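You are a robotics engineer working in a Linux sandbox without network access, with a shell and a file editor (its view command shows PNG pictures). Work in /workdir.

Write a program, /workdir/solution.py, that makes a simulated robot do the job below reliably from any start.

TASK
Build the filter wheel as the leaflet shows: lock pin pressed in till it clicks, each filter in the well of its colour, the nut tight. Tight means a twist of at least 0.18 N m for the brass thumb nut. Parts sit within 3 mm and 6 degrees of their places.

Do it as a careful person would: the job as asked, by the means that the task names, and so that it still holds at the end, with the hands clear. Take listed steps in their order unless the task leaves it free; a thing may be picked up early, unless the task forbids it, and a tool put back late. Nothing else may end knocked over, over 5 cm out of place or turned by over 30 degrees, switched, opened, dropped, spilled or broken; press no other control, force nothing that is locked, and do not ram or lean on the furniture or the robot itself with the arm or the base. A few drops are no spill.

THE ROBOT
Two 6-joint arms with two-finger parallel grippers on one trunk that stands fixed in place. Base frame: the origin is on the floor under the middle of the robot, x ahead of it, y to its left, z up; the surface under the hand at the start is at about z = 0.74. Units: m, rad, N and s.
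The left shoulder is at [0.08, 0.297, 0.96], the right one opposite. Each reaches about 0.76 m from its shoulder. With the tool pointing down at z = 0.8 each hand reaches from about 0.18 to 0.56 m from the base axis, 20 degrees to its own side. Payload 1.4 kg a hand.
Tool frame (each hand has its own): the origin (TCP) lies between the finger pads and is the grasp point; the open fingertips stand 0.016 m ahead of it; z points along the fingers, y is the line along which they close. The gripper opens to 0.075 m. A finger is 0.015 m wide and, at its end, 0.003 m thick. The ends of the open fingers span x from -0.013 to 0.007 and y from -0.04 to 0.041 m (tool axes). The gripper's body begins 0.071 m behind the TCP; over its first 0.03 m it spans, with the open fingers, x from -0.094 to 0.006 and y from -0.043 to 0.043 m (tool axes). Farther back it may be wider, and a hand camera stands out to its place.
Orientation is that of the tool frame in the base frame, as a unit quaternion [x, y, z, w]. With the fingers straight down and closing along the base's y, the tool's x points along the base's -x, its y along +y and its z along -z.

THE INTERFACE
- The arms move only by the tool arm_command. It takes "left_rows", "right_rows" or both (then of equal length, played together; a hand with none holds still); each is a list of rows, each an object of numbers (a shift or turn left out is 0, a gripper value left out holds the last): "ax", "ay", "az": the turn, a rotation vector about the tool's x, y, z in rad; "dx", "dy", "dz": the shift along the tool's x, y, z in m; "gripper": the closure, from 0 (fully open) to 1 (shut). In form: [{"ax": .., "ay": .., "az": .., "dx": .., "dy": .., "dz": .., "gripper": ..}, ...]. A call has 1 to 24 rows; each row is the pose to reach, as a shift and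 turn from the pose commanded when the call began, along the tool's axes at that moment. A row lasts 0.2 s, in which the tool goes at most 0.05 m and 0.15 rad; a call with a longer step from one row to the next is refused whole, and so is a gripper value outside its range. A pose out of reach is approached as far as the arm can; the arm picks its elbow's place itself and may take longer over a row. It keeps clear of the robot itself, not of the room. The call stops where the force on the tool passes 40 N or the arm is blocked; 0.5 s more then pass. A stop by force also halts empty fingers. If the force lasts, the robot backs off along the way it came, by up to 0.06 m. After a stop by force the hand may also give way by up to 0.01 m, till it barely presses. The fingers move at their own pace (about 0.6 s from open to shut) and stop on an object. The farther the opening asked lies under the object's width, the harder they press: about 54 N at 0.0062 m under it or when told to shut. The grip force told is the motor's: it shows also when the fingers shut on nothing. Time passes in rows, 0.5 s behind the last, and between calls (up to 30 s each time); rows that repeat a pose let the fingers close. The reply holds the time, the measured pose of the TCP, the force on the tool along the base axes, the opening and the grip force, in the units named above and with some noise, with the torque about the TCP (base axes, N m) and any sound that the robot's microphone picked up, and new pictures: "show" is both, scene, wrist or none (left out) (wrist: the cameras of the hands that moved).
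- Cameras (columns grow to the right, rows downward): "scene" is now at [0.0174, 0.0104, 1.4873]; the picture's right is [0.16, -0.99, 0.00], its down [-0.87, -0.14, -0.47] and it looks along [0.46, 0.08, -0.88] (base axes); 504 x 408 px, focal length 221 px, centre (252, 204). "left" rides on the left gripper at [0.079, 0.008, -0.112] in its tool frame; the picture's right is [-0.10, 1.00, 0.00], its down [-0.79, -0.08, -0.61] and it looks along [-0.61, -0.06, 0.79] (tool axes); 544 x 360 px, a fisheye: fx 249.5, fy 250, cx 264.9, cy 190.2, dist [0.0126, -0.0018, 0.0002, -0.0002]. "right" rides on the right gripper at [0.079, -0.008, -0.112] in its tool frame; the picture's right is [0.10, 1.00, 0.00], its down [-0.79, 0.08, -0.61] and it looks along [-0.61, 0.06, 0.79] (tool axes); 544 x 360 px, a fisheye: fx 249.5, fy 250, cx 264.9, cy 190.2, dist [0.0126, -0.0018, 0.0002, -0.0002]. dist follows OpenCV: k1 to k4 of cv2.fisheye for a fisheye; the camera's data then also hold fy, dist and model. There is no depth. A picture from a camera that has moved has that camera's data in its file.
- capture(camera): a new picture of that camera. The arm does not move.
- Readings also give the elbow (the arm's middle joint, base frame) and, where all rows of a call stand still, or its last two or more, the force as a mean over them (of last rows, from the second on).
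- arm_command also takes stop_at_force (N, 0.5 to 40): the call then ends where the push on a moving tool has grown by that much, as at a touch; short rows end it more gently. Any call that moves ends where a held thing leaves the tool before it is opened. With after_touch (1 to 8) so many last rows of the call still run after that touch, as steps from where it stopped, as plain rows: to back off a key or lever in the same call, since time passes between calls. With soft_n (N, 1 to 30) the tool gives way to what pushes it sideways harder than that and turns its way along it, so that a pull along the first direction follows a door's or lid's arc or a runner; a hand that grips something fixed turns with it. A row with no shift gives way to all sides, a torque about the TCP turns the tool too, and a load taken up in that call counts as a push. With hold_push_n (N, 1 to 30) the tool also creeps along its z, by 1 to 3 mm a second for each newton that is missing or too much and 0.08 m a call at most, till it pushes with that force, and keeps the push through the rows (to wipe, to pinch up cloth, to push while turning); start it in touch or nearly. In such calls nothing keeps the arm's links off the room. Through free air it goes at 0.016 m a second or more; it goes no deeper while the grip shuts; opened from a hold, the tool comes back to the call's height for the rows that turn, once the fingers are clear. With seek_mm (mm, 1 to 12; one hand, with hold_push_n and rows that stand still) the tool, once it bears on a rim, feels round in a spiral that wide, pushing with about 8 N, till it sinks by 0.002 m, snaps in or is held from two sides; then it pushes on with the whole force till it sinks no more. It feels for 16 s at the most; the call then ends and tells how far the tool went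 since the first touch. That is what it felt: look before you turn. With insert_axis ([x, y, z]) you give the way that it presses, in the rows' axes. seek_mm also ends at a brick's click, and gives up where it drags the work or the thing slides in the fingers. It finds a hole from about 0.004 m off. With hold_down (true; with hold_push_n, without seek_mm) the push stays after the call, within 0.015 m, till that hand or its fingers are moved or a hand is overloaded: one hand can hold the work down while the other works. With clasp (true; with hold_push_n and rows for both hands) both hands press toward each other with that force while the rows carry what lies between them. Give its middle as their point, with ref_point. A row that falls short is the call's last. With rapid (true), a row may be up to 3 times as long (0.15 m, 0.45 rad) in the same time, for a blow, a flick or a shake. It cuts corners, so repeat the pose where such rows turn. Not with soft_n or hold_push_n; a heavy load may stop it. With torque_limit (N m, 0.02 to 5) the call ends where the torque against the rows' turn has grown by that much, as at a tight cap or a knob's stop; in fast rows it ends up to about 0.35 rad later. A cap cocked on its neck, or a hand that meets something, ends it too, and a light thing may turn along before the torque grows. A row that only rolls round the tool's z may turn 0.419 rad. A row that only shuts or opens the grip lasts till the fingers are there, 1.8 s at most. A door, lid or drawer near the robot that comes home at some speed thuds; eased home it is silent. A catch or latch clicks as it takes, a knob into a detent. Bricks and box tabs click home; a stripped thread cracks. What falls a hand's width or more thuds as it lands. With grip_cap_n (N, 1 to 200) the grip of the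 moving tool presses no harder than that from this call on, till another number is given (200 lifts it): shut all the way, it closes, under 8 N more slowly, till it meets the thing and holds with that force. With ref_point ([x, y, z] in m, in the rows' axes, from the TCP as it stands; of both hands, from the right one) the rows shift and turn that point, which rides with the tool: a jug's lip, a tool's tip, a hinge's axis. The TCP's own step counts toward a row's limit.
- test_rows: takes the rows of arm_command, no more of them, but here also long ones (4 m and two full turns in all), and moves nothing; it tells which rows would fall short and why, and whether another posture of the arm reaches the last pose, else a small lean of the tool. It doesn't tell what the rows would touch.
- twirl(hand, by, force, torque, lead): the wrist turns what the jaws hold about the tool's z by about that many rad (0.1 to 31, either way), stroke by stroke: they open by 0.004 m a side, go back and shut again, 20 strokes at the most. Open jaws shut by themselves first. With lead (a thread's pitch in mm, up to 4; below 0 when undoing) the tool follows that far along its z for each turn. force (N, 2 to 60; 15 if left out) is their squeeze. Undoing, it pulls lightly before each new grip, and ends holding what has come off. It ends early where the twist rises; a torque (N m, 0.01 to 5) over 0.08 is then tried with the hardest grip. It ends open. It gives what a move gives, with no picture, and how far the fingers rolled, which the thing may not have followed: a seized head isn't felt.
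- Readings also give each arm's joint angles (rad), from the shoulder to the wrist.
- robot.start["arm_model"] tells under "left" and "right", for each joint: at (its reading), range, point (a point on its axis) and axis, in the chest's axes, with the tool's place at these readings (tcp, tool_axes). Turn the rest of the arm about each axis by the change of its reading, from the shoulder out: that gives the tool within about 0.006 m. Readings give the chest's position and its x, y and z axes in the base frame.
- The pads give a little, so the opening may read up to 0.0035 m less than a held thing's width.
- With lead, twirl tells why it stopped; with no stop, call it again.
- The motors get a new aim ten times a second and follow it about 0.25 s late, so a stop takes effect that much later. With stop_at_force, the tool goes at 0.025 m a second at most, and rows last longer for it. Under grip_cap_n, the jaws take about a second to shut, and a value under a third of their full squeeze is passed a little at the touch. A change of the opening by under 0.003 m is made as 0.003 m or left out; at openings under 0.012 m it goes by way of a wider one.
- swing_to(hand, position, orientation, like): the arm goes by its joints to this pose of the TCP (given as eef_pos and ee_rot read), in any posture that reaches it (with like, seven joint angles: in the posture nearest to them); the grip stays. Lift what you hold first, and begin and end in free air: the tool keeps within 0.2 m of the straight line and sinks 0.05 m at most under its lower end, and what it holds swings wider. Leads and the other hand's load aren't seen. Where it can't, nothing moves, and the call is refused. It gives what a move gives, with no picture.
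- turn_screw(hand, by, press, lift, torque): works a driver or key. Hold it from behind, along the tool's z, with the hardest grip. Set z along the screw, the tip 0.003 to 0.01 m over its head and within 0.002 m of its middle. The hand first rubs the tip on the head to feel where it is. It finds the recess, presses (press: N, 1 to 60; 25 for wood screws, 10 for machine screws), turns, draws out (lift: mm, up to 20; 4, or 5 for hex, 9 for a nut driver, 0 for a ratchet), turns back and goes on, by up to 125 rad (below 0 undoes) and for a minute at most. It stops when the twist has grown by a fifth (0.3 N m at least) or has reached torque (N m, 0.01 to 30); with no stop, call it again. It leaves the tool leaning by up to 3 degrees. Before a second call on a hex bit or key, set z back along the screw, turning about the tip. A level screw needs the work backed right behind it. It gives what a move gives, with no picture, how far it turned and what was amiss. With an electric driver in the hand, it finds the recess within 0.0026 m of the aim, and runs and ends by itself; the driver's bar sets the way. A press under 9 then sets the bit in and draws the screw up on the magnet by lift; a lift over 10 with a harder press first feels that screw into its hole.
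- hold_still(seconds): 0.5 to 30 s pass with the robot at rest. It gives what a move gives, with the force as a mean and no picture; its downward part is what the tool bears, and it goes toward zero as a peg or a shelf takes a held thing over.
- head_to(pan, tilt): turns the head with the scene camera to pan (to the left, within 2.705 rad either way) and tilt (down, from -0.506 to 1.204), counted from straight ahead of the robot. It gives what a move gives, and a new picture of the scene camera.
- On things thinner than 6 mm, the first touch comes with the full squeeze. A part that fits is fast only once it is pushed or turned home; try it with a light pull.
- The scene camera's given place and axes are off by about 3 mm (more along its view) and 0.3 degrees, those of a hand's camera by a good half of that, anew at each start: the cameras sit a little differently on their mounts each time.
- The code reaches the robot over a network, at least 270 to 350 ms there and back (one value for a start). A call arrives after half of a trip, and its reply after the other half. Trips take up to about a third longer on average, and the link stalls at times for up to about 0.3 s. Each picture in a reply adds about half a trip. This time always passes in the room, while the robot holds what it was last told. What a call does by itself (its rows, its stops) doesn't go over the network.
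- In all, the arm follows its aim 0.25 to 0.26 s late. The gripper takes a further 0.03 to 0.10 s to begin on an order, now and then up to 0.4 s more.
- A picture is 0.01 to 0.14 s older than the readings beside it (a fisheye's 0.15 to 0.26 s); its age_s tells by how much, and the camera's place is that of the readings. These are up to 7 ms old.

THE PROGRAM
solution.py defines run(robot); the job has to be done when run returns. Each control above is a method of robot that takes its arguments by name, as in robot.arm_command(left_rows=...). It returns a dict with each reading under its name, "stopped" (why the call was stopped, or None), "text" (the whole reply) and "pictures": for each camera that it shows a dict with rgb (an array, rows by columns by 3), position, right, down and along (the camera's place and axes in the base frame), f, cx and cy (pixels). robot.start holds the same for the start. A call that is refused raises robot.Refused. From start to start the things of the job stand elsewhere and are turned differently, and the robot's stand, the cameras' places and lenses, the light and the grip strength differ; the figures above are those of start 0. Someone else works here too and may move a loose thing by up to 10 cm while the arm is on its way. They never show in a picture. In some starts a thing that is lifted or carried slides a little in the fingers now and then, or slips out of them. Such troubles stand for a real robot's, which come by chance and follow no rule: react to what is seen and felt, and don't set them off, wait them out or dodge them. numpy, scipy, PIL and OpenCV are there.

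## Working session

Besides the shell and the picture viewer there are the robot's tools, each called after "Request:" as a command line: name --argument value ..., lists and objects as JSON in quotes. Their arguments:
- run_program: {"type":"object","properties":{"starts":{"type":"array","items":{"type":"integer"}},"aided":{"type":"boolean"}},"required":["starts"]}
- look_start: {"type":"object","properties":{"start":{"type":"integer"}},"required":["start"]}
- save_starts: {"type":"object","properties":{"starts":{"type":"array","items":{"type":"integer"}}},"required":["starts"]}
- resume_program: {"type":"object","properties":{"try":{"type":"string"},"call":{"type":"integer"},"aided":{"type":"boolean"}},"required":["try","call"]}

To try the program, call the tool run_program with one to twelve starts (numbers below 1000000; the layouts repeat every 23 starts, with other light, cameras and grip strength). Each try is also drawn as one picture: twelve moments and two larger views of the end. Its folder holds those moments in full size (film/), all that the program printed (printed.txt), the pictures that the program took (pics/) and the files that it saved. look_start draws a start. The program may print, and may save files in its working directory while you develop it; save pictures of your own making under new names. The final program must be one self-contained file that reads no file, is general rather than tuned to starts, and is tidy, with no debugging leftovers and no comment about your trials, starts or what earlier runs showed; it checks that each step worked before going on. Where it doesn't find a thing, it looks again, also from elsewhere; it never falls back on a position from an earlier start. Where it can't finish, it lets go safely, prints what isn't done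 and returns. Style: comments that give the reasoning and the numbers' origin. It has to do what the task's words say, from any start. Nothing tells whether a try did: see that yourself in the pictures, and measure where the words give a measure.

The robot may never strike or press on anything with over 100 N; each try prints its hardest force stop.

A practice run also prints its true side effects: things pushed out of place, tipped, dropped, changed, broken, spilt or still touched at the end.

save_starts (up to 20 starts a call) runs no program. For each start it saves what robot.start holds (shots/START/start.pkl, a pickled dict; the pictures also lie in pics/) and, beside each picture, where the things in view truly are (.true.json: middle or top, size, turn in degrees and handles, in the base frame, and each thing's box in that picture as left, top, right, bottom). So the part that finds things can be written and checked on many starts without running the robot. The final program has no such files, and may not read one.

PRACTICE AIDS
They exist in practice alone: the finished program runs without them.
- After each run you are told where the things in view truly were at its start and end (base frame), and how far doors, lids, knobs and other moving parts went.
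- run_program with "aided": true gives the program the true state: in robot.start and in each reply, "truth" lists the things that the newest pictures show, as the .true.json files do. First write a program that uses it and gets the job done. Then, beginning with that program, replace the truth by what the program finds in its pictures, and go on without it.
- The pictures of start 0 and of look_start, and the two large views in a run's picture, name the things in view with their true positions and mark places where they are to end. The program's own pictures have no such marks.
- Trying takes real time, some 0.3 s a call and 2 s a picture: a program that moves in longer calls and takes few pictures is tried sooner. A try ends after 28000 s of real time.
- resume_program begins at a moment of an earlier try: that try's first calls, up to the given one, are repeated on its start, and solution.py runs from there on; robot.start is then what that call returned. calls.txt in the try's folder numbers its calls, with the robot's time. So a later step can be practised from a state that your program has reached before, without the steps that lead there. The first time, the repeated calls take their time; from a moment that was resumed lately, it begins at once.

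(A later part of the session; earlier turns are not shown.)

```bash
cd /workdir; cat src/a_geom.py src/b_shapes.py; cat dev/dj.py; cat L
```

```text
"""Build the filter wheel: collar, diffuser, turret, lock pin, six filter cells, keeper, washer, nut.

The motors place the fingers to some millimetres only, and the parts fit to about one. So each
picture is fitted with models of the parts and of the fingers, and every move is aimed by that fit.
Each step is checked by sight or by feel; after a setback the part is looked for and tried again.
"""
import itertools
from collections import Counter, namedtuple

import cv2
import numpy as np
from scipy.optimize import linear_sum_assignment
from scipy.spatial.transform import Rotation

MM = 1e-3
DEG = np.pi / 180
TABLE = 0.74
EX, EY, EZ = np.eye(3)
DOWN = np.diag([-1.0, 1.0, -1.0])       # fingers straight down, closing along the base's y


class Trouble(Exception):
    """A step did not work out."""


class Lost(Trouble):
    """A part is not where it was believed to be."""

    def __init__(self, part, how='is not where it was'):
        super().__init__(f'the {part.name} {how}')
        self.part = part


# ---------------------------------------------------------------- geometry

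def rot(vector):
    return cv2.Rodrigues(np.asarray(vector, float))[0]


def rotvec(R):
    return Rotation.from_matrix(R).as_rotvec()


def unit(v):
    return v / (np.linalg.norm(v, axis=-1, keepdims=True) + 1e-12)


def skew(v):
    return np.array([[0, -v[2], v[1]], [v[2], 0, -v[0]], [-v[1], v[0], 0]])


def wrap(angle):
    return (angle + np.pi) % (2 * np.pi) - np.pi


def heading(v):
    return np.arctan2(v[1], v[0])


def pitch(v):
    return np.arctan2(v[0], v[2])


def polar(radius, angle, z=0.0):
    return np.array([radius * np.cos(angle), radius * np.sin(angle), z])


def attitude(yaw, lean):
    """Tool axes for fingers that lean from the vertical toward the direction yaw.

    With a positive lean the hand's camera is on the low side."""
    return rot(yaw * EZ) @ rot(-lean * EY) @ DOWN


class Lens:
    """Pinhole or OpenCV fisheye projection, in the camera's axes."""

    def __init__(self, picture):
        self.f = np.array([picture['f'], picture.get('fy', picture['f'])], float)
        self.centre = np.array([picture['cx'], picture['cy']], float)
        self.bend = None if picture.get('dist') is None else [*picture['dist'][::-1], 1.0]

    def project(self, points):
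        if self.bend is None:
            return points[..., :2] / np.maximum(points[..., 2:], MM) * self.f + self.centre
        off = np.linalg.norm(points[..., :2], axis=-1, keepdims=True) + 1e-12
        angle = np.arctan2(off, points[..., 2:])
        return points[..., :2] * angle * np.polyval(self.bend, angle ** 2) / off * self.f + self.centre

    def rays(self, pixels):
        flat = (pixels - self.centre) / self.f
        off = np.linalg.norm(flat, axis=-1, keepdims=True) + 1e-12
        if self.bend is None:
            angle = np.arctan(off)
        else:
            angle = off
            for _ in range(3):
                angle = off / np.polyval(self.bend, angle ** 2)
        return np.concatenate([flat / off * np.sin(angle), np.cos(angle)], -1)


class Chain:
    """Kinematics of one arm, from robot.start['arm_model']."""

    JOINTS = [0, 1, 3, 4, 5, 6]         # the third of the seven readings is no real joint
    BEND = 0.36     # with a straighter elbow its friction would read as the 40 N that stop a call
    FOLD = 2.75     # with a sharper elbow the hand may meet the upper arm
    # Measured on the arms: each joint's stiffness in N m/rad, and how far its aim must lead before
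    # it breaks loose, in rad, signed so that a shake of all of them barely moves the tool.
    STIFF = np.array([40, 80, 80, 10, 10, 8])
    STICK = np.array([4, 12, -12, 8, 5, 5]) * 1e-3

    def __init__(self, start, side):
        model = start['arm_model'][side]
        origin, axes = np.array(start['chest position']), np.array(start['chest axes']).T
        self.home = np.array(model['at'])[self.JOINTS]
        self.low, self.high = np.array(model['range'])[self.JOINTS].T
        self.high[2] = self.FOLD
        self.points = np.array(model['point'])[self.JOINTS] @ axes.T + origin
        self.axes = unit(np.array(model['axis'])[self.JOINTS] @ axes.T)
        self.tcp = axes @ model['tcp'] + origin
        self.tool = Rotation.from_matrix(axes @ np.array(model['tool_axes']).T).as_matrix()
        self.shoulder = self.points[0]
        rest = self.home.copy()
        rest[0] -= heading(np.cross(self.axes[1], EZ)) / self.axes[0, 2]
        rest[4] -= np.arcsin(self.axes[5] @ self.axes[3]) / (np.cross(self.axes[4], self.axes[5]) @ self.axes[3])
        rest[5] = 0
        p, R, J, points = self.forward(rest)
        axes = J[3:].T
        wrist = points[5] + axes[5] * (axes[5] @ (points[4] - points[5]))
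        self.rest = rest, R, axes, points, wrist, R.T @ (wrist - p)

    def forward(self, q):
        """Tool place, tool axes, 6 x 6 Jacobian, and a point on each joint's axis."""
        R, shift = np.eye(3), np.zeros(3)
        axes, points = np.empty((6, 3)), np.empty((6, 3))
        for i in range(6):
            axes[i], points[i] = R @ self.axes[i], R @ self.points[i] + shift
            R = R @ rot(self.axes[i] * (q[i] - self.home[i]))
            shift = points[i] - R @ self.points[i]
        p = R @ self.tcp + shift
        return p, R @ self.tool, np.hstack([np.cross(axes, p - points), axes]).T, points

    def inverse(self, p, R, bend=BEND):
        """Joint angles, elbow up, for a tool pose, and their margin: how far they are from a stop
        in rad, or from the end of the reach in dm; negative if the pose is out of reach.

        The arm is a base turn, three pitch joints in one plane, and a yaw and a roll joint whose
        axes meet. All is reckoned from a rest pose that has that plane along the base's x."""
        rest, tool, axes, points, wrist, in_tool = self.rest
        target = p + R @ in_tool - self.shoulder
        back = rot(-heading(target) * EZ)
        turn = back @ R @ tool.T
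        roll_axis = turn @ axes[5]
        swivel = np.arcsin(np.clip(roll_axis[1] / np.cross(axes[4], axes[5])[1], -1, 1))
        dip = wrap(pitch(roll_axis) - pitch(axes[5]))
        roll = cv2.Rodrigues(rot(-swivel * axes[4]) @ rot(-dip * EY) @ turn)[0].ravel() @ axes[5]
        span = back @ target + self.shoulder - rot(dip * EY) @ (wrist - points[3]) - points[1]
        upper, fore = points[2] - points[1], points[3] - points[2]
        a, b, c = (np.hypot(v[0], v[2]) for v in (upper, fore, span))
        spare = np.sqrt(a * a + b * b + 2 * a * b * np.cos(bend)) - c
        c += min(spare, 0)
        lift, drop = np.arccos(np.clip([(a * a + c * c - b * b) / (2 * a * c),
                                        (b * b + c * c - a * a) / (2 * b * c)], -1, 1))
        first, second = pitch(span) - lift - pitch(upper), pitch(span) + drop - pitch(fore)
        q = rest + [heading(target) * axes[0, 2], first, second - first, dip - second, swivel, roll]
        return q, min(10 * spare, np.min(q - self.low), np.min(self.high - q))

    def loads(self, q):
        """Each joint's torque from 1 kg at the elbow, at the wrist and in the hand, in N m."""
        p, R, J, points = self.forward(q)
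        torque = np.zeros(6)
        for place, carriers in ((points[2], 2), (points[3], 3), (p + R @ [-0.04, 0, -0.13], 6)):
            moments = np.cross(place - points[:carriers], -9.81 * EZ)
            torque[:carriers] += np.sum(J[3:, :carriers].T * moments, axis=1)
        return torque


# ---------------------------------------------------------------- shapes
#
# Sizes are in mm, each part with its origin in the middle of its underside. They are the
# parts' own, as measured with the hand cameras. Colours are linear RGB over the table's.

BLACK, GREY, STEEL = (0.05, 0.05, 0.05), (0.38, 0.4, 0.46), (1.3, 1.33, 1.4)
WHITE, BRASS, SLATE = (1.9, 1.95, 2.05), (0.6, 0.36, 0.04), (0.115, 0.125, 0.155)
GLOW, DARK = (1.7, 1.5, 0.7), (0.08, 0.08, 0.08)
TINTS = {'purple': (0.4, 0.13, 0.85), 'blue': (0.085, 0.31, 1.25), 'green': (0.07, 0.65, 0.19),
         'yellow': (1.6, 1.18, 0.06), 'orange': (1.6, 0.48, 0.07), 'red': (1.18, 0.08, 0.075)}
# In the hand's shadow these may be brighter or darker than the table: only their outlines tell.
PALE = ('diffuser', 'washer')
# The wells lie on a 52 mm circle, at these angles from the turret's tab.
WELLS = {name: polar(52 * MM, angle * DEG) for name, angle in
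         dict(purple=210, blue=150, green=90, yellow=30, orange=330, red=270).items()}
WINDOW = np.array([0, -52, 38]) * MM
SOCKET = np.array([88, 0, 38]) * MM


class Tube:
    """An upright cylinder, perhaps with holes (x, y, radius) right through it."""

    def __init__(self, colour, radius, low, high, at=(0, 0), bore=0, holes=(), bevel=0.0,
                 edges='top foot wall bore'):
        self.colour, self.edges = np.array(colour), edges.split()
        self.radius, self.low, self.high, self.bevel = np.array([radius, low, high, bevel]) * MM
        self.at, self.bore = np.array([*at[:2], 0]) * MM, bore * MM
        self.holes = [np.array(hole) * MM for hole in ([(*at[:2], bore)] if bore else holes)]
        self.middle = self.at + EZ * (self.low + self.high) / 2
        self.span = np.hypot(self.radius, (self.high - self.low) / 2)

    @staticmethod
    def chord(origin, rays, x, y, radius):
        """Where rays enter and leave an endless upright cylinder (NaN for a miss)."""
        offset, flat = origin[:2] - (x, y), rays[:, :2]
        a, b = np.sum(flat * flat, axis=1) + 1e-12, flat @ offset
        square = b * b - a * (offset @ offset - radius ** 2)
        root = np.sqrt(np.where(square > 0, square, np.nan))
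        return (-b - root) / a, (-b + root) / a

    def hit(self, origin, rays):
        """Distance along each ray (inf for a miss) and the surface's normal there."""
        faces = (np.array([[self.low], [self.high]]) - origin[2]) / (rays[:, 2] + 1e-12)
        enter, leave = self.chord(origin, rays, *self.at[:2], self.radius)
        near, far = np.maximum(enter, faces.min(0)), np.minimum(leave, faces.max(0))
        outward = (origin + near[:, None] * rays - self.at) * [1, 1, 0] / self.radius
        normals = np.where((near > enter)[:, None], -np.sign(rays[:, 2:]) * EZ, outward)
        for hole in self.holes:
            enter, leave = self.chord(origin, rays, *hole)
            inside = (enter < near) & (near < leave)
            near = np.where(inside, leave, near)
            normals[inside] = -0.8 * EZ     # little light gets into a hole
        return np.where((near < far) & (near > 0), near, np.inf), normals

    def curves(self, step):
        """Edges as (points, tangents, outward directions, radius of rounding)."""
        rims = (('top', self.radius - self.bevel, self.high - self.bevel, 1, 1, self.bevel),
                ('foot', self.radius - self.bevel, self.low + self.bevel, 1, -1, self.bevel),
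                ('bore', self.bore, self.high, -1, 1, 0))
        for name, radius, z, out, up, rounding in rims:
            if name in self.edges and radius > 0:
                count = int(np.clip(2 * np.pi * radius / step, 8, 80))
                angles = (np.arange(count) + 0.5) * 2 * np.pi / count
                radial = np.c_[np.cos(angles), np.sin(angles), 0 * angles]
                yield self.at + radius * radial + z * EZ, np.cross(EZ, radial), unit(out * radial + up * EZ), rounding
        if 'wall' in self.edges:
            for sense in (1, -1):
                yield line(self.at + (self.low + self.bevel) * EZ,
                           self.at + (self.high - self.bevel) * EZ, step, None, self.radius, sense)

    def gap(self, points):
        """Distance of points from the solid, holes not counted; negative inside."""
        out = np.linalg.norm((points - self.at)[:, :2], axis=1) - self.radius
        up = np.maximum(self.low - points[:, 2], points[:, 2] - self.high)
        return np.hypot(np.maximum(out, 0), np.maximum(up, 0)) + np.minimum(np.maximum(out, up), 0)


def line(a, b, step, outward, rounding, sense=1):
    count = int(np.clip(np.linalg.norm(b - a) / step, 1, 30))
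    points = a + np.outer((np.arange(count) + 0.5) / count, b - a)
    tangents = np.tile(sense * unit(b - a), (count, 1))
    return points, tangents, None if outward is None else np.tile(outward, (count, 1)), rounding


class Block:
    """A convex solid: all points with normal . point <= offset for each (normal, offset)."""

    def __init__(self, colour, planes, middle, span, lines=()):
        planes = np.array(planes, float)
        planes /= np.linalg.norm(planes[:, :3], axis=1, keepdims=True)
        self.colour, self.normals, self.offsets = np.array(colour), planes[:, :3], planes[:, 3] * MM
        self.middle, self.span, self.lines = np.array(middle) * MM, span * MM, lines

    def hit(self, origin, rays):
        slope = rays @ self.normals.T + 1e-12
        reach = (self.offsets - self.normals @ origin) / slope
        entries = np.where(slope < 0, reach, -np.inf)
        near, far = entries.max(1), np.where(slope > 0, reach, np.inf).min(1)
        return np.where((near < far) & (near > 0), near, np.inf), self.normals[entries.argmax(1)]

    def curves(self, step):
        for a, b, outward, rounding in self.lines:
            yield line(np.array(a) * MM, np.array(b) * MM, step, unit(np.array(outward, float)), rounding * MM)

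    def gap(self, points):
        beyond = points @ self.normals.T - self.offsets
        return beyond.max(1)


def box(colour, low, high, rounding=None):
    """An upright box; with a radius of rounding its twelve edges can be fitted to a picture."""
    low, high = np.array(low, float), np.array(high, float)
    middle, half, lines = (low + high) / 2, (high - low) / 2, []
    if rounding is not None:
        for axis, signs in itertools.product(range(3), itertools.product((-1, 1), repeat=2)):
            outward, along = np.insert(signs, axis, 0), np.eye(3)[axis] * (half[axis] - 2 * rounding)
            centre = middle + outward * (half - rounding)
            lines.append((centre - along, centre + along, outward, rounding))
    planes = np.vstack([np.c_[np.eye(3), high], -np.c_[np.eye(3), low]])
    return Block(colour, planes, middle, np.linalg.norm(half), lines)


def cell(tint):
    """A black ring with a coloured band, and glass at both ends."""
    return [Tube(BLACK, 15.95, 0, 14.8, bevel=0.3),
            Tube(tint, 15.96, 5, 10.8, edges='top'),
            Tube(tint, 13.05, -0.1, 15.1, edges='top foot')]


def leaflet():
    """An A3 sheet that leans back by 30 degrees, with its pictures as dark patches."""
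    up, back = np.array([0.5, 0, 0.866]), np.array([0.866, 0, -0.5])

    def patch(shade, left, right, low, high, proud=0.3, deep=0):
        planes = [(*up, high), (*-up, -low), (*EY, -left), (*-EY, right), (*-back, proud), (*back, deep)]
        middle = up * (low + high) / 2 - EY * (left + right) / 2
        return Block((shade,) * 3, planes, middle, np.hypot(right - left, high - low) / 2 + deep)

    return [patch(1.4, -212, 212, 0, 303, proud=0, deep=6),
            patch(0.2, -145, -60, 22, 72), patch(0.25, 62, 142, 9, 74),
            patch(0.5, -190, -120, 105, 148), patch(0.55, -102, 199, 92, 130),
            patch(0.15, -194, -117, 193, 237), patch(0.5, -93, 172, 190, 232),
            patch(0.6, -206, 0, 272, 292)]


SHAPES = {
    'floor': [box((np.nan,) * 3, (-1500, -1500, -2), (0, 1500, -1))],   # masks what lies off the table
    'leaflet': leaflet(),
    'lamp': [box(SLATE, (-100, -88, 1.4), (104, 88, 38), rounding=4),
             Tube(STEEL, 22.1, 38, 41, at=WINDOW / MM, bore=18.5, edges='top'),
             Tube(GLOW, 18.5, 38, 38.2, at=WINDOW / MM, edges=''),
             Tube(WHITE, 8.85, 38, 51, at=SOCKET / MM, bore=3.1, edges='top wall bore'),
             Tube(SLATE, 5, 38, 86, edges=''),
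             Tube(GREY, 3, 86, 104, edges='')],
    'turret': [Tube(GREY, 78, 0.4, 4.2, holes=[(*well[:2] / MM, 14) for well in WELLS.values()],
                    edges='top foot'),
               Tube(GREY, 10.5, 0.4, 4.1, at=SOCKET / MM, bore=3.5, edges='top foot'),
               Tube(GREY, 15, 4.2, 34, bore=5.5, edges='top wall bore'),
               *[Tube(TINTS[name], 20.4, 4.2, 9, at=well / MM, bore=16.5, edges='top foot bore')
                 for name, well in WELLS.items()]],
    'collar': [Tube(BRASS, 12, 0, 14, bore=5.5, bevel=0.3, edges='top foot wall')],
    'diffuser': [Tube(WHITE, 17.7, 0, 11.9, edges='top')],
    'pin': [Tube(TINTS['red'], 7, 14, 34, bevel=0.8), Tube(GREY, 2.5, 0, 14, edges='wall')],
    'holder': [Tube(SLATE, 24, 0, 2.5, edges='top foot'), Tube(SLATE, 20, 2.5, 20, bore=3.6, edges='top wall bore')],
    **{name: cell(tint) for name, tint in TINTS.items()},
    'keeper': [Tube(BLACK, 39.1, 0, 2, bore=15.5, edges='top foot'), Tube(BLACK, 19.5, 2, 14, bore=15.5)],
    'washer': [Tube(WHITE, 17.85, 0, 10, bore=3.4, edges='top bore')],
    'nut': [Tube(BRASS, 14.1, 4, 15, bore=3.1, bevel=0.3, edges='top wall bore'),
            Tube(BRASS, 8.5, 0, 4, bore=3.1, edges='')],
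}

# Where test_rows says that a hand meets the robot's body, with 20 mm to spare.
TRUNK = box(DARK, (-300, -500, 0), (175, 500, 865))

# The diameter that the jaws take, and from where to where along the axis; how far above the part's
# underside the fingers must end, to clear the rims around its seat (mm); its weight (N).
Grip = namedtuple('Grip', 'width low high clear weight')
GRIPS = {name: Grip(*np.array(sizes) * MM, weight) for name, (*sizes, weight) in dict(
    collar=(24, 0, 14, 2, 0.4), diffuser=(35.4, 0, 12, 4, 0.15), turret=(30, 4, 34, 12, 2.6),
    pin=(14, 14, 34, 17, 0.05), keeper=(39, 2, 14, 3.5, 0.2), washer=(35.7, 0, 10, 1, 0.25),
    nut=(28, 4, 15, 5, 0.6), **dict.fromkeys(TINTS, (32, 0, 15, 6, 0.35))).items()}
TWINS = [('collar', 'nut'), ('diffuser', 'washer'), tuple(TINTS)]     # parts of like shape


def waist(name):
    return (GRIPS[name].low + GRIPS[name].high) / 2 * EZ


def axis_of(yaw, tilt):
    return rot(yaw * EZ) @ rot(-tilt * EY) @ EZ


def underside(name, tilt):
    """How far a tilted part reaches below the middle of its gripped length."""
    return max(solid.radius * abs(np.sin(tilt)) + (waist(name)[2] - z) * np.cos(tilt)
               for solid in SHAPES[name] for z in (solid.low, solid.high))


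def hand_shape(opening):
    """The two wedge fingers and the gripper's body, in the tool's axes."""
    solids, half = [], opening / 2 / MM
    for s in (-1, 1):
        common = [(1, 0, 0, 6.6), (0, -s, 0, -half), (0, 0, 1, 16.8), (0, 0, -1, 75),
                  (-1, 0, 0.895, 19.3), (0, s, 0, half + 24)]
        corners = [(-34, 1.1, -16.5), (-6.9, -0.5, 13.8), (6, 0, 16.85), (6.6, 2.7, 17.1),
                   (6.65, 7.67, -11.2), (6.8, 20.4, -42)]
        corners = [(x, s * (half + y), z) for x, y, z in corners]
        outline = [(a, b, out, 0) for a, b, out in
                   zip(corners, corners[1:], [(0, -s, 0), (0, -s, 0), EZ, (0, s, 0), (0, s, 0)])]
        middle = (-30, s * (half + 10), -35)
        solids += [Block(DARK, common + [(0, s, 0.176, half + 5.7)], middle, 70, outline),
                   Block(DARK, common + [(0, s, 0.412, half + 3.1)], middle, 70)]
    # The body is marked as of unknown colour, which masks it in the pictures.
    return solids + [box((np.nan,) * 3, (-94, -max(half + 30, 55), -200), (9, max(half + 30, 55), -57))]

"""Dev harness: runs the Job with logging against the truth."""
from dv import *
import core,traceback,os
class Rec(Log):
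    def __getattr__(s,name):
        fn=Log.__getattr__(s,name)
        def call(**kw):
            r=fn(**kw)
            s.rec.append((s.n,name,kw,{k:({c:{a:b for a,b in p.items() if a!='rgb'} for c,p in v.items()} if k=='pictures' and v else v) for k,v in r.items()}))
            return r
        return call
R=None
def err(part):
    t=R.now.get(part.name)
    return '-' if t is None else '%s'%((centre(part)-t['c'])*1e3).round(1)
def rel(job,part):
    T=R.T; n=part.name
    if n not in R.now or 'lamp' not in T: return '-'
    return '%s t%d'%((rot(-T['lamp']['yaw']*DEG*EZ)@(T[n]['c']-T['lamp']['c']*[1,1,0]-TABLE*EZ-MID[n]*MM*EZ)*1e3-SEATS[n][0]*1e3).round(1),T[n]['tilt'])
def tilt(part): return np.arccos(np.clip(part.pose()[1][2,2],-1,1))/DEG
def lean(arm): z=arm.hand.pose()[1]; return np.arcsin(z[:,2]@np.cross(z[:,1],EZ))/DEG
class DJob(Job):
    def tell(s,tag,part): R.say('  %s #%d bel %s t%.0f true %s agr %.2f lamp %.2f'%(tag,R.n,(s.offset(part)*1e3).round(1),tilt(part),rel(s,part),s.arm.seen.get(part.name,-1),s.arm.seen.get('lamp',-1)))
    def advance(s,part):
        if not (part.known and s.lamp.known and s.placed(part)) or part.name in('pin','nut'):
            s.save(); R.say('STEP',part.name,'#%d'%R.n,'err',((centre(part)-R.T[part.name]['c'])*1e3).round(0) if part.known and part.name in R.T else part.known)
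        return Job.advance(s,part)
    def confirm(s,part):
        sh=s.world.shows(s.arm.view,part) if part is not s.lamp else 1
        if s.arm.seen.get(part.name,1)<.7 or sh<.55: R.say("  confirm #%d"%R.n,part.name,"%.2f shows %.2f"%(s.arm.seen.get(part.name,-1),sh),err(part))
        Job.confirm(s,part)
    def grip(s,part,leg):
        R.say(' grip',leg.arm.side,'merit %.1f'%leg.merit,'tilt %.0f>%.0f'%(leg.start.tilt/DEG,leg.end.tilt/DEG),'to',leg.end.middle); Job.grip(s,part,leg)
        R.say('  held #%d lean %.0f open %.1f agr %.2f err %s tilt %.0f true %s'%(R.n,lean(s.arm),s.arm.hand.opening*1e3,s.arm.seen.get(part.name,-1),err(part),tilt(part),R.T.get(part.name,{}).get('tilt')))
    def lower(s,*a,**k):
        if s.arm.held: s.tell('above',s.arm.held)
        Job.lower(s,*a,**k)
        if s.arm.held: s.tell('lower',s.arm.held)
    def seated(s,part): ok=Job.seated(s,part); s.tell('seated %s %s %.2f'%(part.name,ok,s.world.shows(s.arm.view,part)),part); return ok
    def locate(s,part): R.say(' LOCATE',part.name,R.T.get(part.name)); Job.locate(s,part); R.say(' located',err(part),'tilt %.0f'%tilt(part),R.T.get(part.name))
    def inspect(s,part,find): R.say('  inspect #%d %.2f'%(R.n,find.score),find.place*1e3,'tilt %.0f'%(find.tilt/DEG)); return Job.inspect(s,part,find)
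    def slide(s,part,way): R.say(' SLIDE',way[0].side,way[2]*1e3,way[3],way[4]*1e3,'lean %.0f'%(np.arccos(-way[1][2,2])/DEG),R.T.get(part.name,{}).get('c',0)*1e3); Job.slide(s,part,way); R.say('  slid',err(part),R.T[part.name]['c']*1e3,R.T[part.name]['tilt'])
    def recover(s,t): R.say('RECOVER #%d'%R.n,t); s.save(t); Job.recover(s,t)
    def align_turret(s):
        n=R.n; Job.align_turret(s); R.say(' aligned #%d-%d true'%(n,R.n),R.T['turret']['yaw']-R.T['lamp']['yaw'] if 'turret' in R.T else '')
    def release(s,*p):
        a=s.arm
        if a.held.name=='nut': R.say('  nut #%d twist %.2f z %.1f true %s'%(R.n,a.reply[a.side+'_ft_torque'][2],a.held.pose()[0][2]*1e3-740,R.T.get('nut',{}).get('z')))
        return Job.release(s,*p)
    def push(s,f): part=s.arm.held; Job.push(s,f); s.tell('push %d %s'%(f,s.clicked),part)
    def save(s,t=None):
        s.pending=None if t is None else (str(t),t.part.name if isinstance(t,Lost) else None)
        s.hook(None); pickle.dump((s,R.T),open('ck%d.pkl'%R.n,'wb')); s.hook(R)
    def hook(s,r):
        s.robot=r
        for a in s.arms: a.robot=r
    def resume(s):
        if s.pending: s.recover(Lost(s.parts[s.pending[1]]) if s.pending[1] else Trouble(s.pending[0]))
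        for stage in STAGES:
            if not s.done>=set(stage): s.complete([s.parts[n] for n in stage])
        s.use(None)
def go(robot,ck=None,body=None):
    global R
    import shutil; shutil.copy(core.__file__,"core_used.py"); R=Rec(robot); t0=time.time(); core.print=lambda *a: R.say('>>',*a); res='ok'
    if ck:
        job,T=pickle.load(open(ck,'rb')); R.T={**T,**R.T}; R.now={}; R.n=int(ck.split('ck')[-1][:-4]); job.hook(R); job.turret=job.parts['turret']; [setattr(a,'droop',np.zeros(3)) for a in job.arms if len(a.droop)!=3]
    else: R.now={}; job=DJob(R)
    try:
        if body: body(job,R)
        elif ck: job.resume()
        else: job.build()
    except Trouble as e: res='TROUBLE %s'%e; job.give_up()
    except Exception: res='EXC'; R.say(traceback.format_exc())
    R.head_to(pan=.15,tilt=1.0)
    pickle.dump((robot.start,R.rec),open('rec.pkl','wb'))
    R.say('END',res,'done',len(job.done),'calls',R.n,'real %.0f'%(time.time()-t0),'|',*['%s %s'%(n[:3],rel(job,job.parts[n])) for n in SEATS if n in R.now])
    print(res,len(job.done))
#!/bin/bash
# prints a run's log without plain calls; -a keeps them; -s short
f=$(ls -d /workdir/runs/$1* | head -1)/log.txt
if [ "$2" = -a ]; then cut -c1-220 $f
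elif [ "$2" = -s ]; then grep -E '^(>>|END|Traceback|\w*Error| LOCATE| located| SLIDE)|seated \w+ False' $f | cut -c1-${3:-150}; grep -E '^  #[0-9]+ .*(STOP|heard|out of reach)' $f | sed -E 's/ F \[[^]]*\] open [0-9.]+ [0-9.]+//' | cut -c1-${3:-150}
else grep -v -E '^  #[0-9]+ ' $f | cut -c1-200; grep -E '^  #[0-9]+ .*(STOP|heard|out of reach)' $f | cut -c1-200; fi
```

```bash
cd /workdir; cat src/c_vision.py
```

```text
# ---------------------------------------------------------------- what is where
#
# One Kalman filter holds the errors of all poses: parts, cameras, and the arms' joints. The
# pictures then place the parts relative to the real fingers, whatever the motors read.

class Belief:
    def __init__(self):
        self.x, self.P = np.zeros(0), np.zeros((0, 0))

    def add(self, spread):
        slot = np.arange(len(spread)) + len(self.x)
        self.x, self.P = np.pad(self.x, (0, len(slot))), np.pad(self.P, (0, len(slot)))
        self.loosen(slot, spread)
        return slot

    def loosen(self, slot, spread):
        self.P[slot, slot] += np.square(spread)

    def fade(self, slot, keep, spread):
        """Keep only a share of what is known about these errors."""
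        self.x[slot] *= keep
        self.P[slot] *= np.reshape(keep, (-1, 1))
        self.P[:, slot] *= keep
        self.loosen(slot, np.sqrt(1 - np.square(keep)) * spread)

    def solve(self, prior, H, miss, weight):
        """One Gauss-Newton step on the measurements and the prior; gives the new covariance."""
        weighted = H.T * weight
        P = np.linalg.solve(np.eye(len(prior)) + self.P @ weighted @ H, self.P)
        self.x = prior + P @ (weighted @ (miss + H @ (self.x - prior)))
        return (P + P.T) / 2


def spreads(side, up, tilt, turn):
    """Standard deviations of a pose, from mm and degrees."""
    return np.array([side * MM, side * MM, up * MM, tilt * DEG, tilt * DEG, turn * DEG])


class Frame:
    """A pose relative to a parent frame (None: the base), with six errors in the belief."""

    def __init__(self, belief, parent, p, R, spread):
        self.belief, self.slot = belief, belief.add(np.zeros(6))
        self.put(parent, p, R, spread)

    def put(self, parent, p, R, spread):
        self.parent, self.p, self.R = parent, np.array(p, float), R
        self.belief.fade(self.slot, np.zeros(6), spread)

    def local(self):
        error = self.belief.x[self.slot]
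        return self.p + error[:3], rot(error[3:]) @ self.R

    def pose(self):
        p, R = self.local()
        if self.parent is None:
            return p, R
        origin, axes = self.parent.pose()
        return origin + axes @ p, axes @ R

    def point(self, offset):
        p, R = self.pose()
        return p + R @ offset

    def jacobian(self, at):
        """How each error shifts (rows 0-2) and turns (3-5) a point that rides on this frame."""
        if self.parent is None:
            J, axes = np.zeros((6, len(self.belief.x))), np.eye(3)
        else:
            J, axes = self.parent.jacobian(at), self.parent.pose()[1]
        J[:3, self.slot[:3]] = J[3:, self.slot[3:]] = axes
        J[:3, self.slot[3:]] = -skew(at - self.pose()[0]) @ axes
        return J

    def attach(self, parent, spread):
        """From now on ride on another frame, from the present pose and with what is known of it."""
        (p, R), (origin, axes) = self.pose(), parent.pose()
        change = np.eye(len(self.belief.x))
        change[self.slot] = np.kron(np.eye(2), axes.T) @ (self.jacobian(p) - parent.jacobian(p))
        self.belief.P = change @ self.belief.P @ change.T
        self.belief.x[self.slot] = 0
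        self.parent, self.p, self.R = parent, axes.T @ (p - origin), axes.T @ R
        self.belief.loosen(self.slot, spread)


class Body(Frame):
    """A part: a frame with a shape."""

    def __init__(self, belief, name):
        super().__init__(belief, None, np.zeros(3), np.eye(3), np.zeros(6))
        self.name, self.solids, self.known = name, SHAPES[name], False
        self.middle = self.solids[0].middle
        self.span = max(np.linalg.norm(s.middle - self.middle) + s.span for s in self.solids)
        self.loose = np.zeros(6)        # how it can get out of place where it is now


class Hand:
    """The true pose of a tool. The arm's mount is off a little, and each joint is off from its
    reading by a constant, by a sag that goes with its load, and by a rest that changes as the
    arm moves (play, mostly)."""

    OFFSET = np.array([12, 18, 18, 45, 30, 50]) * 1e-3      # the 2 to 6 degrees sit in the wrist
    SAG = np.array([0, 0.4, 1.8, 8, 1, 0]) * 1e-3           # rad per N m of Chain.loads
    REST = np.array([2.5, 1.5, 2.5, 2.5, 1.5, 1.5]) * 1e-3
    name = 'hand'

    def __init__(self, belief, start, side):
        self.belief, self.side, self.chain = belief, side, Chain(start, side)
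        self.slot = belief.add(np.r_[self.OFFSET, 0.5 * self.SAG + 5e-4, self.REST])
        self.mount = Frame(belief, None, self.chain.shoulder, np.eye(3),
                           np.array([10 * MM, 4 * MM, 4 * MM, 0.005, 0.015, 0]))
        # At the start the tool's pose is known from the arm's model, to more digits than it reads.
        self.q, self.push, picture = self.chain.home, np.zeros(6), start['pictures'][side]
        self.lens_at = self.chain.tool.T @ (picture['position'] - self.chain.tcp)
        self.lens_axes = self.chain.tool.T @ camera_axes(picture)
        self.camera = Frame(belief, self, self.lens_at, self.lens_axes, spreads(1.6, 1.8, 0.15, 0.15))
        self.middle, self.span = np.array([-0.02, 0, -0.03]), 0.2
        self.read(start)

    def read(self, reply, aim=None):
        # Angles and quaternion come rounded to about 0.1 degrees; a picture's axes are finer.
        picture = (reply.get('pictures') or {}).get(self.side)
        angles = np.array(reply[self.side + '_joint angles'])[Chain.JOINTS]
        R = camera_axes(picture) @ self.lens_axes.T if picture else self.chain.forward(angles)[1]
        q = self.chain.inverse(np.array(reply[self.side + '_eef_pos']), R, bend=0)[0]
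        keep = np.full(6, np.exp(-np.linalg.norm(q - self.q) / 1.0))
        keep[0] *= np.exp(-abs(q[0] - self.q[0]) / 0.01)    # the base joint has play both ways
        # What a joint lags behind its aim, beyond its friction, is a push, and that bends the arm too.
        lag = np.zeros(6) if aim is None else aim - q
        push = Chain.STIFF * (lag - np.clip(lag, -abs(Chain.STICK), abs(Chain.STICK)))
        self.belief.fade(self.slot[12:], keep * np.exp(-np.linalg.norm(push - self.push) / 5), self.REST)
        self.q, self.push, self.torque = q, push, self.chain.loads(q) - push
        self.opening = reply[self.side + '_opening']
        self.solids = hand_shape(self.opening)

    def error(self, torque):
        offset, sag, rest = self.belief.x[self.slot].reshape(3, 6)
        return offset + (self.SAG + sag) * torque + rest

    def pose_at(self, q, torque=None):
        p, R = self.chain.forward(q + self.error(self.chain.loads(q) if torque is None else torque))[:2]
        origin, axes = self.mount.pose()
        return origin + axes @ (p - self.chain.shoulder), axes @ R

    def pose(self):
        return self.pose_at(self.q, self.torque)

    def joints_for(self, p, R):
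        """The joint readings at which the tool truly has this pose, and their margin."""
        origin, axes = self.mount.pose()
        q, margin = self.chain.inverse(self.chain.shoulder + (p - origin) @ axes, axes.T @ R)
        q = q - self.error(self.chain.loads(q))
        return q, min(margin, np.min(q - self.chain.low), np.min(self.chain.high - q))

    def jacobian(self, at):
        joints = self.chain.forward(self.q + self.error(self.torque))[2]
        joints[:3] -= skew(at - self.pose()[0]) @ joints[3:]
        J = self.mount.jacobian(at)
        J[:, self.slot] = np.hstack([joints, joints * self.torque, joints])
        return J


def camera_axes(picture):
    axes = np.array([picture['right'], picture['down'], picture['along']], float).T
    return Rotation.from_matrix(axes).as_matrix()


def cast(scene, eye, rays):
    """Trace rays into a list of (body, place, axes): distance, colour, and index of the body."""
    depth, colour = np.full(len(rays), np.inf), np.ones((len(rays), 3))
    owner = np.full(len(rays), -1)
    for k, (body, p, R) in enumerate(scene):
        origin, local = (eye - p) @ R, rays @ R
        if not passing(origin, local, body).size:
            continue
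        for solid in body.solids:
            some = passing(origin, local, solid)
            if some.size:
                reach, normals = solid.hit(origin, local[some])
                first = reach < depth[some]
                some = some[first]
                depth[some], owner[some] = reach[first], k
                colour[some] = np.outer(np.interp(normals[first] @ R[2], (-1, 0, 1), (0.1, 0.35, 1)), solid.colour)
    return depth, colour, owner


def passing(origin, rays, thing):
    """Which rays pass through a thing's bounding sphere."""
    offset = thing.middle - origin
    square = offset @ offset - thing.span ** 2
    return np.flatnonzero(rays @ offset > (np.sqrt(square) if square > 0 else -np.inf))


def sample(image, pixels, how=cv2.INTER_LINEAR):
    return cv2.remap(image, pixels.astype(np.float32), None, how, borderMode=cv2.BORDER_REPLICATE)


def blur(image, sigma):
    return cv2.GaussianBlur(image, (0, 0), sigma)


def features(colour):
    """Log brightness and two log colour ratios: a shadow or a colour cast only shifts them."""
    mix = np.array([[1, 1, 1], [2.5, -2.5, 0], [1.25, 1.25, -2.5]]).T / 3
    floor = 0.05 + 0.08 * colour.max(-1, keepdims=True)
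    return (np.log(colour + floor) @ mix).astype(np.float32)


def outlines(image):
    """The direction of each edge as a doubled angle, of a length that goes to 1 with its contrast.
    Metal may be brighter or darker than what is behind it; this is the same either way."""
    slopes = (cv2.Sobel(image, cv2.CV_32F, *order, scale=1 / 8) for order in ((1, 0), (0, 1)))
    gx, gy = (slope - blur(slope, 2) for slope in slopes)       # a shadow's even slope is no edge
    xx, yy, xy = (blur(np.sum(term, axis=2), 0.7) for term in (gx * gx, gy * gy, gx * gy))
    return np.dstack([xx - yy, 2 * xy]) / (xx + yy + 0.025 ** 2)[..., None]


class View:
    """A picture, and the frame of the camera that took it."""

    def __init__(self, picture, camera):
        self.camera, self.lens = camera, Lens(picture)
        # Blur mixes light, not its code, so edges are measured in linear light.
        light = (np.asarray(picture['rgb'], np.float32) / 255) ** 2.2
        self.size = np.array(light.shape[1::-1])
        # The table is the largest bright surface; its colour serves as white.
        flat = light[::4, ::4].reshape(-1, 3)
        ranked = flat[np.argsort(flat.sum(1))]
        white = np.median(ranked[int(0.7 * len(flat)):int(0.95 * len(flat))], axis=0)
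        self.light = light / white
        self.features = features(self.light)

    def project(self, points):
        p, R = self.camera.pose()
        return self.lens.project((points - p) @ R)

    def rays(self, pixels):
        return self.lens.rays(pixels) @ self.camera.pose()[1].T

    def inside(self, pixels):
        ok = np.all((pixels > 3) & (pixels < self.size - 4), axis=-1)
        if self.lens.bend is not None:      # the fisheye's corners are black
            ok &= np.linalg.norm(pixels - self.lens.centre, axis=-1) < 258
        return ok

    def slopes(self, points):
        """Pixels per metre at these points: one 2 x 3 matrix each."""
        moved = self.project(points[:, None] + np.vstack([np.zeros(3), 1e-5 * np.eye(3)]))
        return (moved[:, 1:] - moved[:, :1]).transpose(0, 2, 1) / 1e-5

    def sensitivity(self, body, points, slopes):
        """How the belief's errors move points of a body along directions of the picture."""
        origin = body.pose()[0]
        relative = body.jacobian(origin) - self.camera.jacobian(origin)
        return np.hstack([slopes, np.cross(points - origin, slopes)]) @ relative

    def template(self, scene, k, absent=False):
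        """Render the scene's k-th body, and what rides on it, with a rim of its surroundings;
        or, if absent, the same patch without it.

        Gives the pixel grid, features, weights, and the share of the body that can be seen."""
        body, p, R = scene[k]
        eye = self.camera.pose()[0]
        ring = np.array([polar(1.15 * body.span, angle * DEG) for angle in range(15, 360, 30)])
        middle = p + R @ body.middle
        toward = unit(middle - eye)
        across = unit(np.cross(toward, self.camera.pose()[1][:, 0]))
        outline = self.project(middle + ring[:, :2] @ [across, np.cross(toward, across)])
        low, high = np.maximum(outline.min(0) - 3, -30), np.minimum(outline.max(0) + 3, self.size + 30)
        if np.any(high - low < 6) or toward @ self.camera.pose()[1][:, 2] < 0:
            return None
        step = max(1, int(np.ceil(max(high - low) / 64)))
        grid = np.stack(np.meshgrid(*[np.arange(int(a), b, step) for a, b in zip(low, high)]), -1)
        rays = self.rays(grid.reshape(-1, 2))
        _, colour, owner = cast(scene, eye, rays)
        owner = owner.reshape(grid.shape[:2])
        usable = self.inside(grid) & ~np.isnan(colour[:, 0]).reshape(owner.shape)
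        riders = [i for i, thing in enumerate(scene) if i == k or getattr(thing[0], 'parent', None) is body]
        own = np.isin(owner, riders) & usable
        whole = np.sum(cast(scene[k:k + 1], eye, rays)[2] == 0)
        if own.sum() < 12:
            return None
        rim = 2 * int(np.clip(0.15 * np.sqrt(own.sum()), 2, 4)) + 1
        weight = cv2.dilate(own.astype(np.uint8), np.ones((rim, rim))) * usable
        hand = np.isin(owner, [i for i, thing in enumerate(scene) if thing[0].name == 'hand'])
        weight *= 1 - cv2.dilate(hand.astype(np.uint8), np.ones((3, 3)))
        if absent:
            colour = cast([thing for i, thing in enumerate(scene) if i not in riders], eye, rays)[1]
        looks = features(blur(np.nan_to_num(colour, nan=0.1).reshape(*owner.shape, 3), 0.7))
        return grid, looks, weight.astype(np.float32), own.sum() / whole

    def evidence(self, scene, k):
        """Other things may look like the k-th body: only what it explains beyond them counts."""
        drawn = [self.template(scene, k, absent) for absent in (False, True)]
        present, absent = (self.match(*d[:3], 2)[0].max() if d else 0 for d in drawn)
        return present - max(absent, 0) ** 2

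    def match(self, grid, looks, weight, reach, shaded=True):
        """Agreement (-1 to 1) of a template with the picture, for each shift up to reach px."""
        step = grid[0, 1, 0] - grid[0, 0, 0]
        count = int(np.ceil(reach / step))
        spans = [grid[0, 0, i] + step * np.arange(-count, grid.shape[1 - i] + count) for i in (0, 1)]
        patch = sample(blur(self.features, 0.4 * step) if step > 1 else self.features,
                       np.stack(np.meshgrid(*spans), -1))
        weight = weight / (weight.sum() + 1e-6)

        def mean(image, kernel=weight):
            return cv2.matchTemplate(image, kernel, cv2.TM_CCORR)

        def likeness(seen, drawn, level=0.0):
            power = mean(np.sum(seen ** 2, axis=2)) - level + np.sum(weight * np.sum(drawn ** 2, axis=2))
            return 2 * mean(seen, drawn * weight[..., None]) / (power + 1e-3)
< truncated lines 314-434 >
... a level over the table: a list of Finds."""
        eye, top = view.camera.pose()[0], self.table.pose()[0]
        p, R = self.resting(part.name, level * EZ, 0, tilt)
        height = top[2] + (level if part.name == 'leaflet' else (p + R @ part.middle)[2])
        turns = part.name in ('lamp', 'turret') or np.sin(tilt) > 0.5
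        yaws = (np.arange(-18, 19, 3) if part.name == 'leaflet' else np.arange(0, 360, 10 if turns else 360)) * DEG
        around = [thing for thing in self.scene(view) if thing[0] is not part and thing[0] not in self.riders(part)]

        def staged(place, yaw, others=()):
            p, R = self.resting(part.name, np.r_[place[:2], level], yaw, tilt)
            riders = [(body, p + top + R @ body.local()[0], R @ body.local()[1]) for body in self.riders(part)]
            return [(part, p + top, R), *riders, *(around if level else others)]

        def free(place):
            return self.room(np.r_[place[:2], height][None], part, *self.riders(part))[0]

        def peaks(place, drawn, reach, count):
            agreement, shifts = view.match(*drawn[:3], reach)
            tops = (agreement == cv2.dilate(agreement, np.ones((5, 5)))) & (agreement > 0.25)
            order = np.argsort(-agreement[tops])[:count]
            rays = view.rays(view.project(np.array([*place[:2], height])) + shifts[tops][order])
            return zip(agreement[tops][order], eye + rays * (height - eye[2]) / rays[:, 2:])

        # A part looks much the same over a tile that is a quarter of its distance wide.
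        tile = 0.25 * np.linalg.norm(np.r_[(low + high) / 2, height] - eye)
        counts = np.ceil((high - low) / tile).astype(int)
        rough = []
        for index in np.ndindex(*counts):
            place = low + (np.array(index) + 0.5) * (high - low) / counts
            drawn = [d for d in (view.template(staged(place, yaw), 0) for yaw in yaws[::3]) if d is not None]
            drawn = [d for d in drawn if d[0].shape == drawn[0][0].shape]
            if drawn:
                blend = drawn[0][0], np.mean([d[1] for d in drawn], 0), np.max([d[2] for d in drawn], 0)
                scale = np.abs(view.slopes(np.array([[*place, height]]))[0, :, :2]).sum(1).max()
                rough += [(score, spot) for score, spot in peaks(place, blend, 0.55 * tile * scale, 4)
                          if np.all((spot[:2] > low) & (spot[:2] < high))]
        found, tried = [], []
        for _, spot in sorted(rough, key=lambda entry: -entry[0]):
            fresh = all(np.linalg.norm(spot - old) > min(part.span, 0.06) for old in tried)
            if len(tried) < (4 if part.span > 0.06 else 14) and fresh and free(spot) > 0:
                tried.append(spot)
                drawn = [(view.template(staged(spot, yaw, around), 0), yaw) for yaw in yaws]
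                fits = [Find(score, np.r_[place[:2], level], yaw, tilt) for d, yaw in drawn if d and d[3] > 0.4
                        for score, place in peaks(spot, d, 0.12 * np.ptp(d[0][0, :, 0]) + 2, 1)]
                if fits:
                    best = max(fits, key=lambda fit: fit.score)
                    found.append(best._replace(score=view.evidence(staged(best.place, best.yaw, around), 0)))
        # It has to lie clear of the other things, and on top of something.
        return sorted((find for find in found if free(find.place) > 2 * MM
                       and (not level or self.room((find.place + top)[None], part)[0] < 8 * MM)),
                      key=lambda find: -find.score)

    def riders(self, part):
        return [body for body in self.parts.values() if body.parent is part and body.known]

    def search(self, view, part, centre, reach):
        """Look for a part around a point, also fallen over or lying on the lamp; best Find first."""
        tilts = dict(lamp=[0], turret=[0], keeper=[0], pin=[90], nut=[0, 90, 180]).get(part.name, [0, 90])
        lamp, places = self.parts['lamp'], [(0.0, centre[:2] - reach, centre[:2] + reach)]
        if lamp.known and part is not lamp:
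            low = np.maximum(centre[:2] - reach, lamp.pose()[0][:2] - 0.11)
            high = np.minimum(centre[:2] + reach, lamp.pose()[0][:2] + 0.11)
            levels = [38 * MM] + [level for name, level in (('turret', 59 * MM), ('keeper', 74 * MM))
                                  if self.parts[name].parent is lamp]
            places += [(level, low, high) for level in levels if np.all(high > low)]
        return sorted((find for (level, low, high), tilt in itertools.product(places, tilts)
                       for find in self.candidates(view, part, low, high, tilt * DEG, level)),
                      key=lambda find: -find.score)

    def shows(self, view, part):
        """How strongly (up to 1) a picture shows the part where it is believed to be."""
        scene = self.scene(view)
        return view.evidence(scene, [thing[0] for thing in scene].index(part))

    def identify(self, view, part):
        """Which loose part this is: cells differ in colour, the washer from the diffuser by its bore."""
        names = [name for name in next((group for group in TWINS if part.name in group), [part.name])
                 if name == part.name or self.parts[name].parent is not self.parts['lamp']]
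        scene = self.scene(view)
        drawn = view.template(scene, [thing[0] for thing in scene].index(part))
        if drawn and part.name in TINTS:
            chroma = np.linalg.norm(drawn[1][..., 1:], axis=2) * drawn[2]
            hue = np.median(sample(view.features, drawn[0])[chroma > 0.8 * chroma.max(), 1:], axis=0)
            return max(names, key=lambda name: unit(features(np.array(TINTS[name]))[1:]) @ hue)
        if drawn and 'washer' in names and len(names) > 1 and abs(part.pose()[1][2, 2]) > 0.9:
            face = crown(part) + np.stack(np.meshgrid(np.arange(-12, 13), np.arange(-12, 13), 0), -1)[:, :, 0] * MM
            shade = blur(sample(view.features, view.project(face))[..., 0], 1)
            pit = cv2.morphologyEx(shade, cv2.MORPH_BLACKHAT, np.ones((11, 11)))[7:-7, 7:-7].max()
            return 'washer' if pit > 0.4 else 'diffuser'
        return part.name

    def exchange(self, part, twin):
        """Two parts have been taken for each other."""
        for field in ('slot', 'parent', 'p', 'R', 'known', 'loose'):
            mine, theirs = getattr(part, field), getattr(twin, field)
            setattr(part, field, theirs)
            setattr(twin, field, mine)

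    def face_pin(self, view):
        """The pin's head looks alike both ways round; turn it to where the shaft's streaks show."""
        pin = self.parts['pin']
        middle, axis = pin.point(waist('pin')), pin.pose()[1][:, 2]
        across = unit(np.cross(axis, middle - view.camera.pose()[0]))
        along, aside = np.meshgrid(np.linspace(13, 21, 9) * MM, np.linspace(-5, 5, 21) * MM)

        def streaks(way):
            pixels = view.project(middle + along[..., None] * way + aside[..., None] * across)
            steps = np.diff(np.median(sample(view.features, pixels)[..., 0], axis=1))
            return np.abs(steps).sum() - abs(steps.sum())       # a plain edge counts for nothing

        if streaks(axis) > streaks(-axis):
            p, R = pin.local()
            pin.put(pin.parent, p + 2 * R @ waist('pin'), R @ rot(np.pi * EX), spreads(1, 1, 1, 3))

    def find_table_edge(self, view):
        """The table's front edge is the step from dark to bright that runs along the base's y."""
        x, y = np.meshgrid(np.arange(0.12, 0.5, 0.002), np.arange(-0.25, 0.45, 0.01))
        ground = sample(view.light, view.project(np.dstack([x, y, np.full_like(x, TABLE)])))
        profile = np.median(np.minimum(ground.mean(2), 1.0), axis=0)
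        edge = x[0, 2 + np.argmax(profile[4:] - profile[:-4])]
        self.lay(self.parts['floor'], np.array([edge + 5 * MM, 0, 0]), 0)

    def survey(self, view):
        """Find the parts not yet known anywhere within the arms' reach."""
        if not self.parts['floor'].known:
            self.find_table_edge(view)
        low, high = np.array([self.parts['floor'].p[0] - 0.01, -0.5]), np.array([0.85, 0.75])
        for name in ('lamp', 'turret', 'leaflet'):
            part = self.parts[name]
            found = [] if part.known else self.candidates(view, part, low, high)
            if found and found[0].score > (0.25 if name == 'leaflet' else 0.45):
                self.lay(part, *found[0][1:])
        small = [part for part in self.parts.values() if not part.known and part.span < 0.06]
        for _ in range(2):      # a faint part stands out once the spots of the others are taken
            self.share_out(view, [part for part in small if not part.known], low, high)
        self.observe(view)
        for part in small:
            if part.known and part.name in TINTS:
                self.exchange(part, self.parts[self.identify(view, part)])

    def share_out(self, view, wanted, low, high):
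        """The small parts resemble each other, so the spots found are assigned to them as a whole."""
        spots, offers = [], {}
        for i, part in enumerate(wanted):
            for find in self.candidates(view, part, low, high, 90 * DEG * (part.name == 'pin')):
                if find.score > 0.45:
                    near = [j for j, spot in enumerate(spots) if np.linalg.norm(spot - find.place) < 16 * MM]
                    spots += [] if near else [find.place]
                    offers.setdefault((i, near[0] if near else len(spots) - 1), find)
        worth = np.zeros((len(wanted), len(spots)))
        for pair, find in offers.items():
            worth[pair] = find.score ** 3
        for pair in zip(*linear_sum_assignment(-worth)):
            if pair in offers:
                self.lay(wanted[pair[0]], *offers[pair][1:])

    def room(self, points, *apart):
        """How far each point is from the nearest known thing, those named left out."""
        room = np.full(len(points), np.inf)
        centre = points.mean(0)
        extent = np.linalg.norm(points - centre, axis=1).max()
        for body, p, R in self.scene():
            near = np.linalg.norm(p + R @ body.middle - centre) < body.span + extent + 0.05
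            if near and body not in apart and body.name != 'floor':
                local = (points - p) @ R
                room = np.minimum(room, np.min([solid.gap(local) for solid in body.solids], axis=0))
        return room

    def clearance(self, p, R, spheres, *apart):
        """Least distance of spheres on a tool with this pose from the robot, the table and the things."""
        points = p + spheres[:, :3] @ R.T
        room = [self.room(points, *apart), TRUNK.gap(points), points[:, 2] - self.table.pose()[0][2]]
        return np.min(room - spheres[:, 3])

    def spot(self, view, scene, k):
        """Match the scene's k-th body near its place. Gives the agreement, the sensitivities of
        its place in the picture, its miss there, and that miss's spread in px; or None."""
        body, p, R = scene[k]
        drawn = view.template(scene, k)
        if drawn is None or drawn[3] < 0.3:
            return None
        centre = (p + R @ body.middle)[None]
        H = view.sensitivity(body, np.repeat(centre, 2, 0), view.slopes(centre)[0])
        doubt = 3 * np.sqrt(np.linalg.eigvalsh(H @ self.belief.P @ H.T)[-1]) + 4
        reach = min(doubt + 0.5 * np.linalg.norm(H[:, body.slot] * body.loose), 70)
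        agreement, shifts = view.match(*drawn[:3], reach, shaded=body.name not in PALE)
        # Things mostly stay put: a match far from the expected place has to be clearly better.
        merit = agreement + 0.1 * np.exp(-np.sum(shifts ** 2, axis=2) / doubt ** 2)
        best = np.unravel_index(merit.argmax(), merit.shape)
        step = shifts[0, 1, 0] - shifts[0, 0, 0]
        return agreement[best], H, shifts[best], 0.6 * step + 0.1 * np.linalg.norm(shifts[best]) + 0.3

    def observe(self, view):
        """Bring the belief into line with a picture.

        Gives each part's agreement with it, for the parts that should be in plain view."""
        belief, scene = self.belief, self.scene(view)
        agreements, spotted = {}, {}
        for k, (body, _, _) in enumerate(scene):
            found = None if body.name in ('hand', 'floor', 'leaflet') else self.spot(view, scene, k)
            if found:
                agreements[body.name] = found[0]
                if found[0] > (0.65 if body.parent is view.camera.parent else 0.5):
                    spotted[body] = found[1:]
        self.sort_out(spotted)
        prior = belief.x.copy()
        if spotted:
            H, miss, sigma = (np.concatenate([entry[i] * np.ones((2, 1) if i == 0 else 2)
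                                              for entry in spotted.values()]) for i in range(3))
            belief.solve(prior, H, miss, sigma ** -2.0)
        hand = view.camera.parent
        bodies = list(spotted) + [body for body, _, _ in scene if hand in (body, getattr(body, 'parent', 0))]
        P = belief.P
        for reaches in ((6, 4.5), (3.5, 2.5), (2, 1.5)):
            scene, rims = self.scene(view), {}
            for k, (body, _, _) in enumerate(scene):
                if body in bodies:
                    outline = view.edges(scene, k)
                    if len(outline[0]) >= 6:
                        rims[body] = outline
            for reach in reaches if rims else ():
                rows = []
                for body, outline in rims.items():
                    H, miss, trust = view.measure(body, *outline, reach)
                    # The errors along one outline hang together: it counts as 12 to 30 points.
                    share = min(1, (30 if body.span > 0.06 else 12) / len(miss))
                    rows.append((H, miss, share * trust / (0.3 ** 2 + (0.9 * miss / reach) ** 2)))
                P = belief.solve(prior, *map(np.concatenate, zip(*rows)))
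        belief.P = P
        return agreements

    def sort_out(self, spotted):
        """A part found where the others don't allow it has been moved: free its place."""
        freed = []
        while spotted:
            bodies = list(spotted)
            H = np.vstack([spotted[body][0] for body in bodies])
            miss = np.concatenate([spotted[body][1] for body in bodies])
            noise = np.repeat([spotted[body][2] ** 2 for body in bodies], 2)
            inverse = np.linalg.inv(H @ self.belief.P @ H.T + np.diag(noise))
            pull = (inverse @ miss).reshape(-1, 2)
            odd = [v @ np.linalg.solve(inverse[2 * i:2 * i + 2, 2 * i:2 * i + 2], v) for i, v in enumerate(pull)]
            if max(odd) < 11:       # chi-square with two degrees of freedom, 99.6 %
                return
            body = bodies[int(np.argmax(odd))]
            if body in freed:
                del spotted[body]
            else:
                freed.append(body)
                self.belief.loosen(body.slot, body.loose)
```

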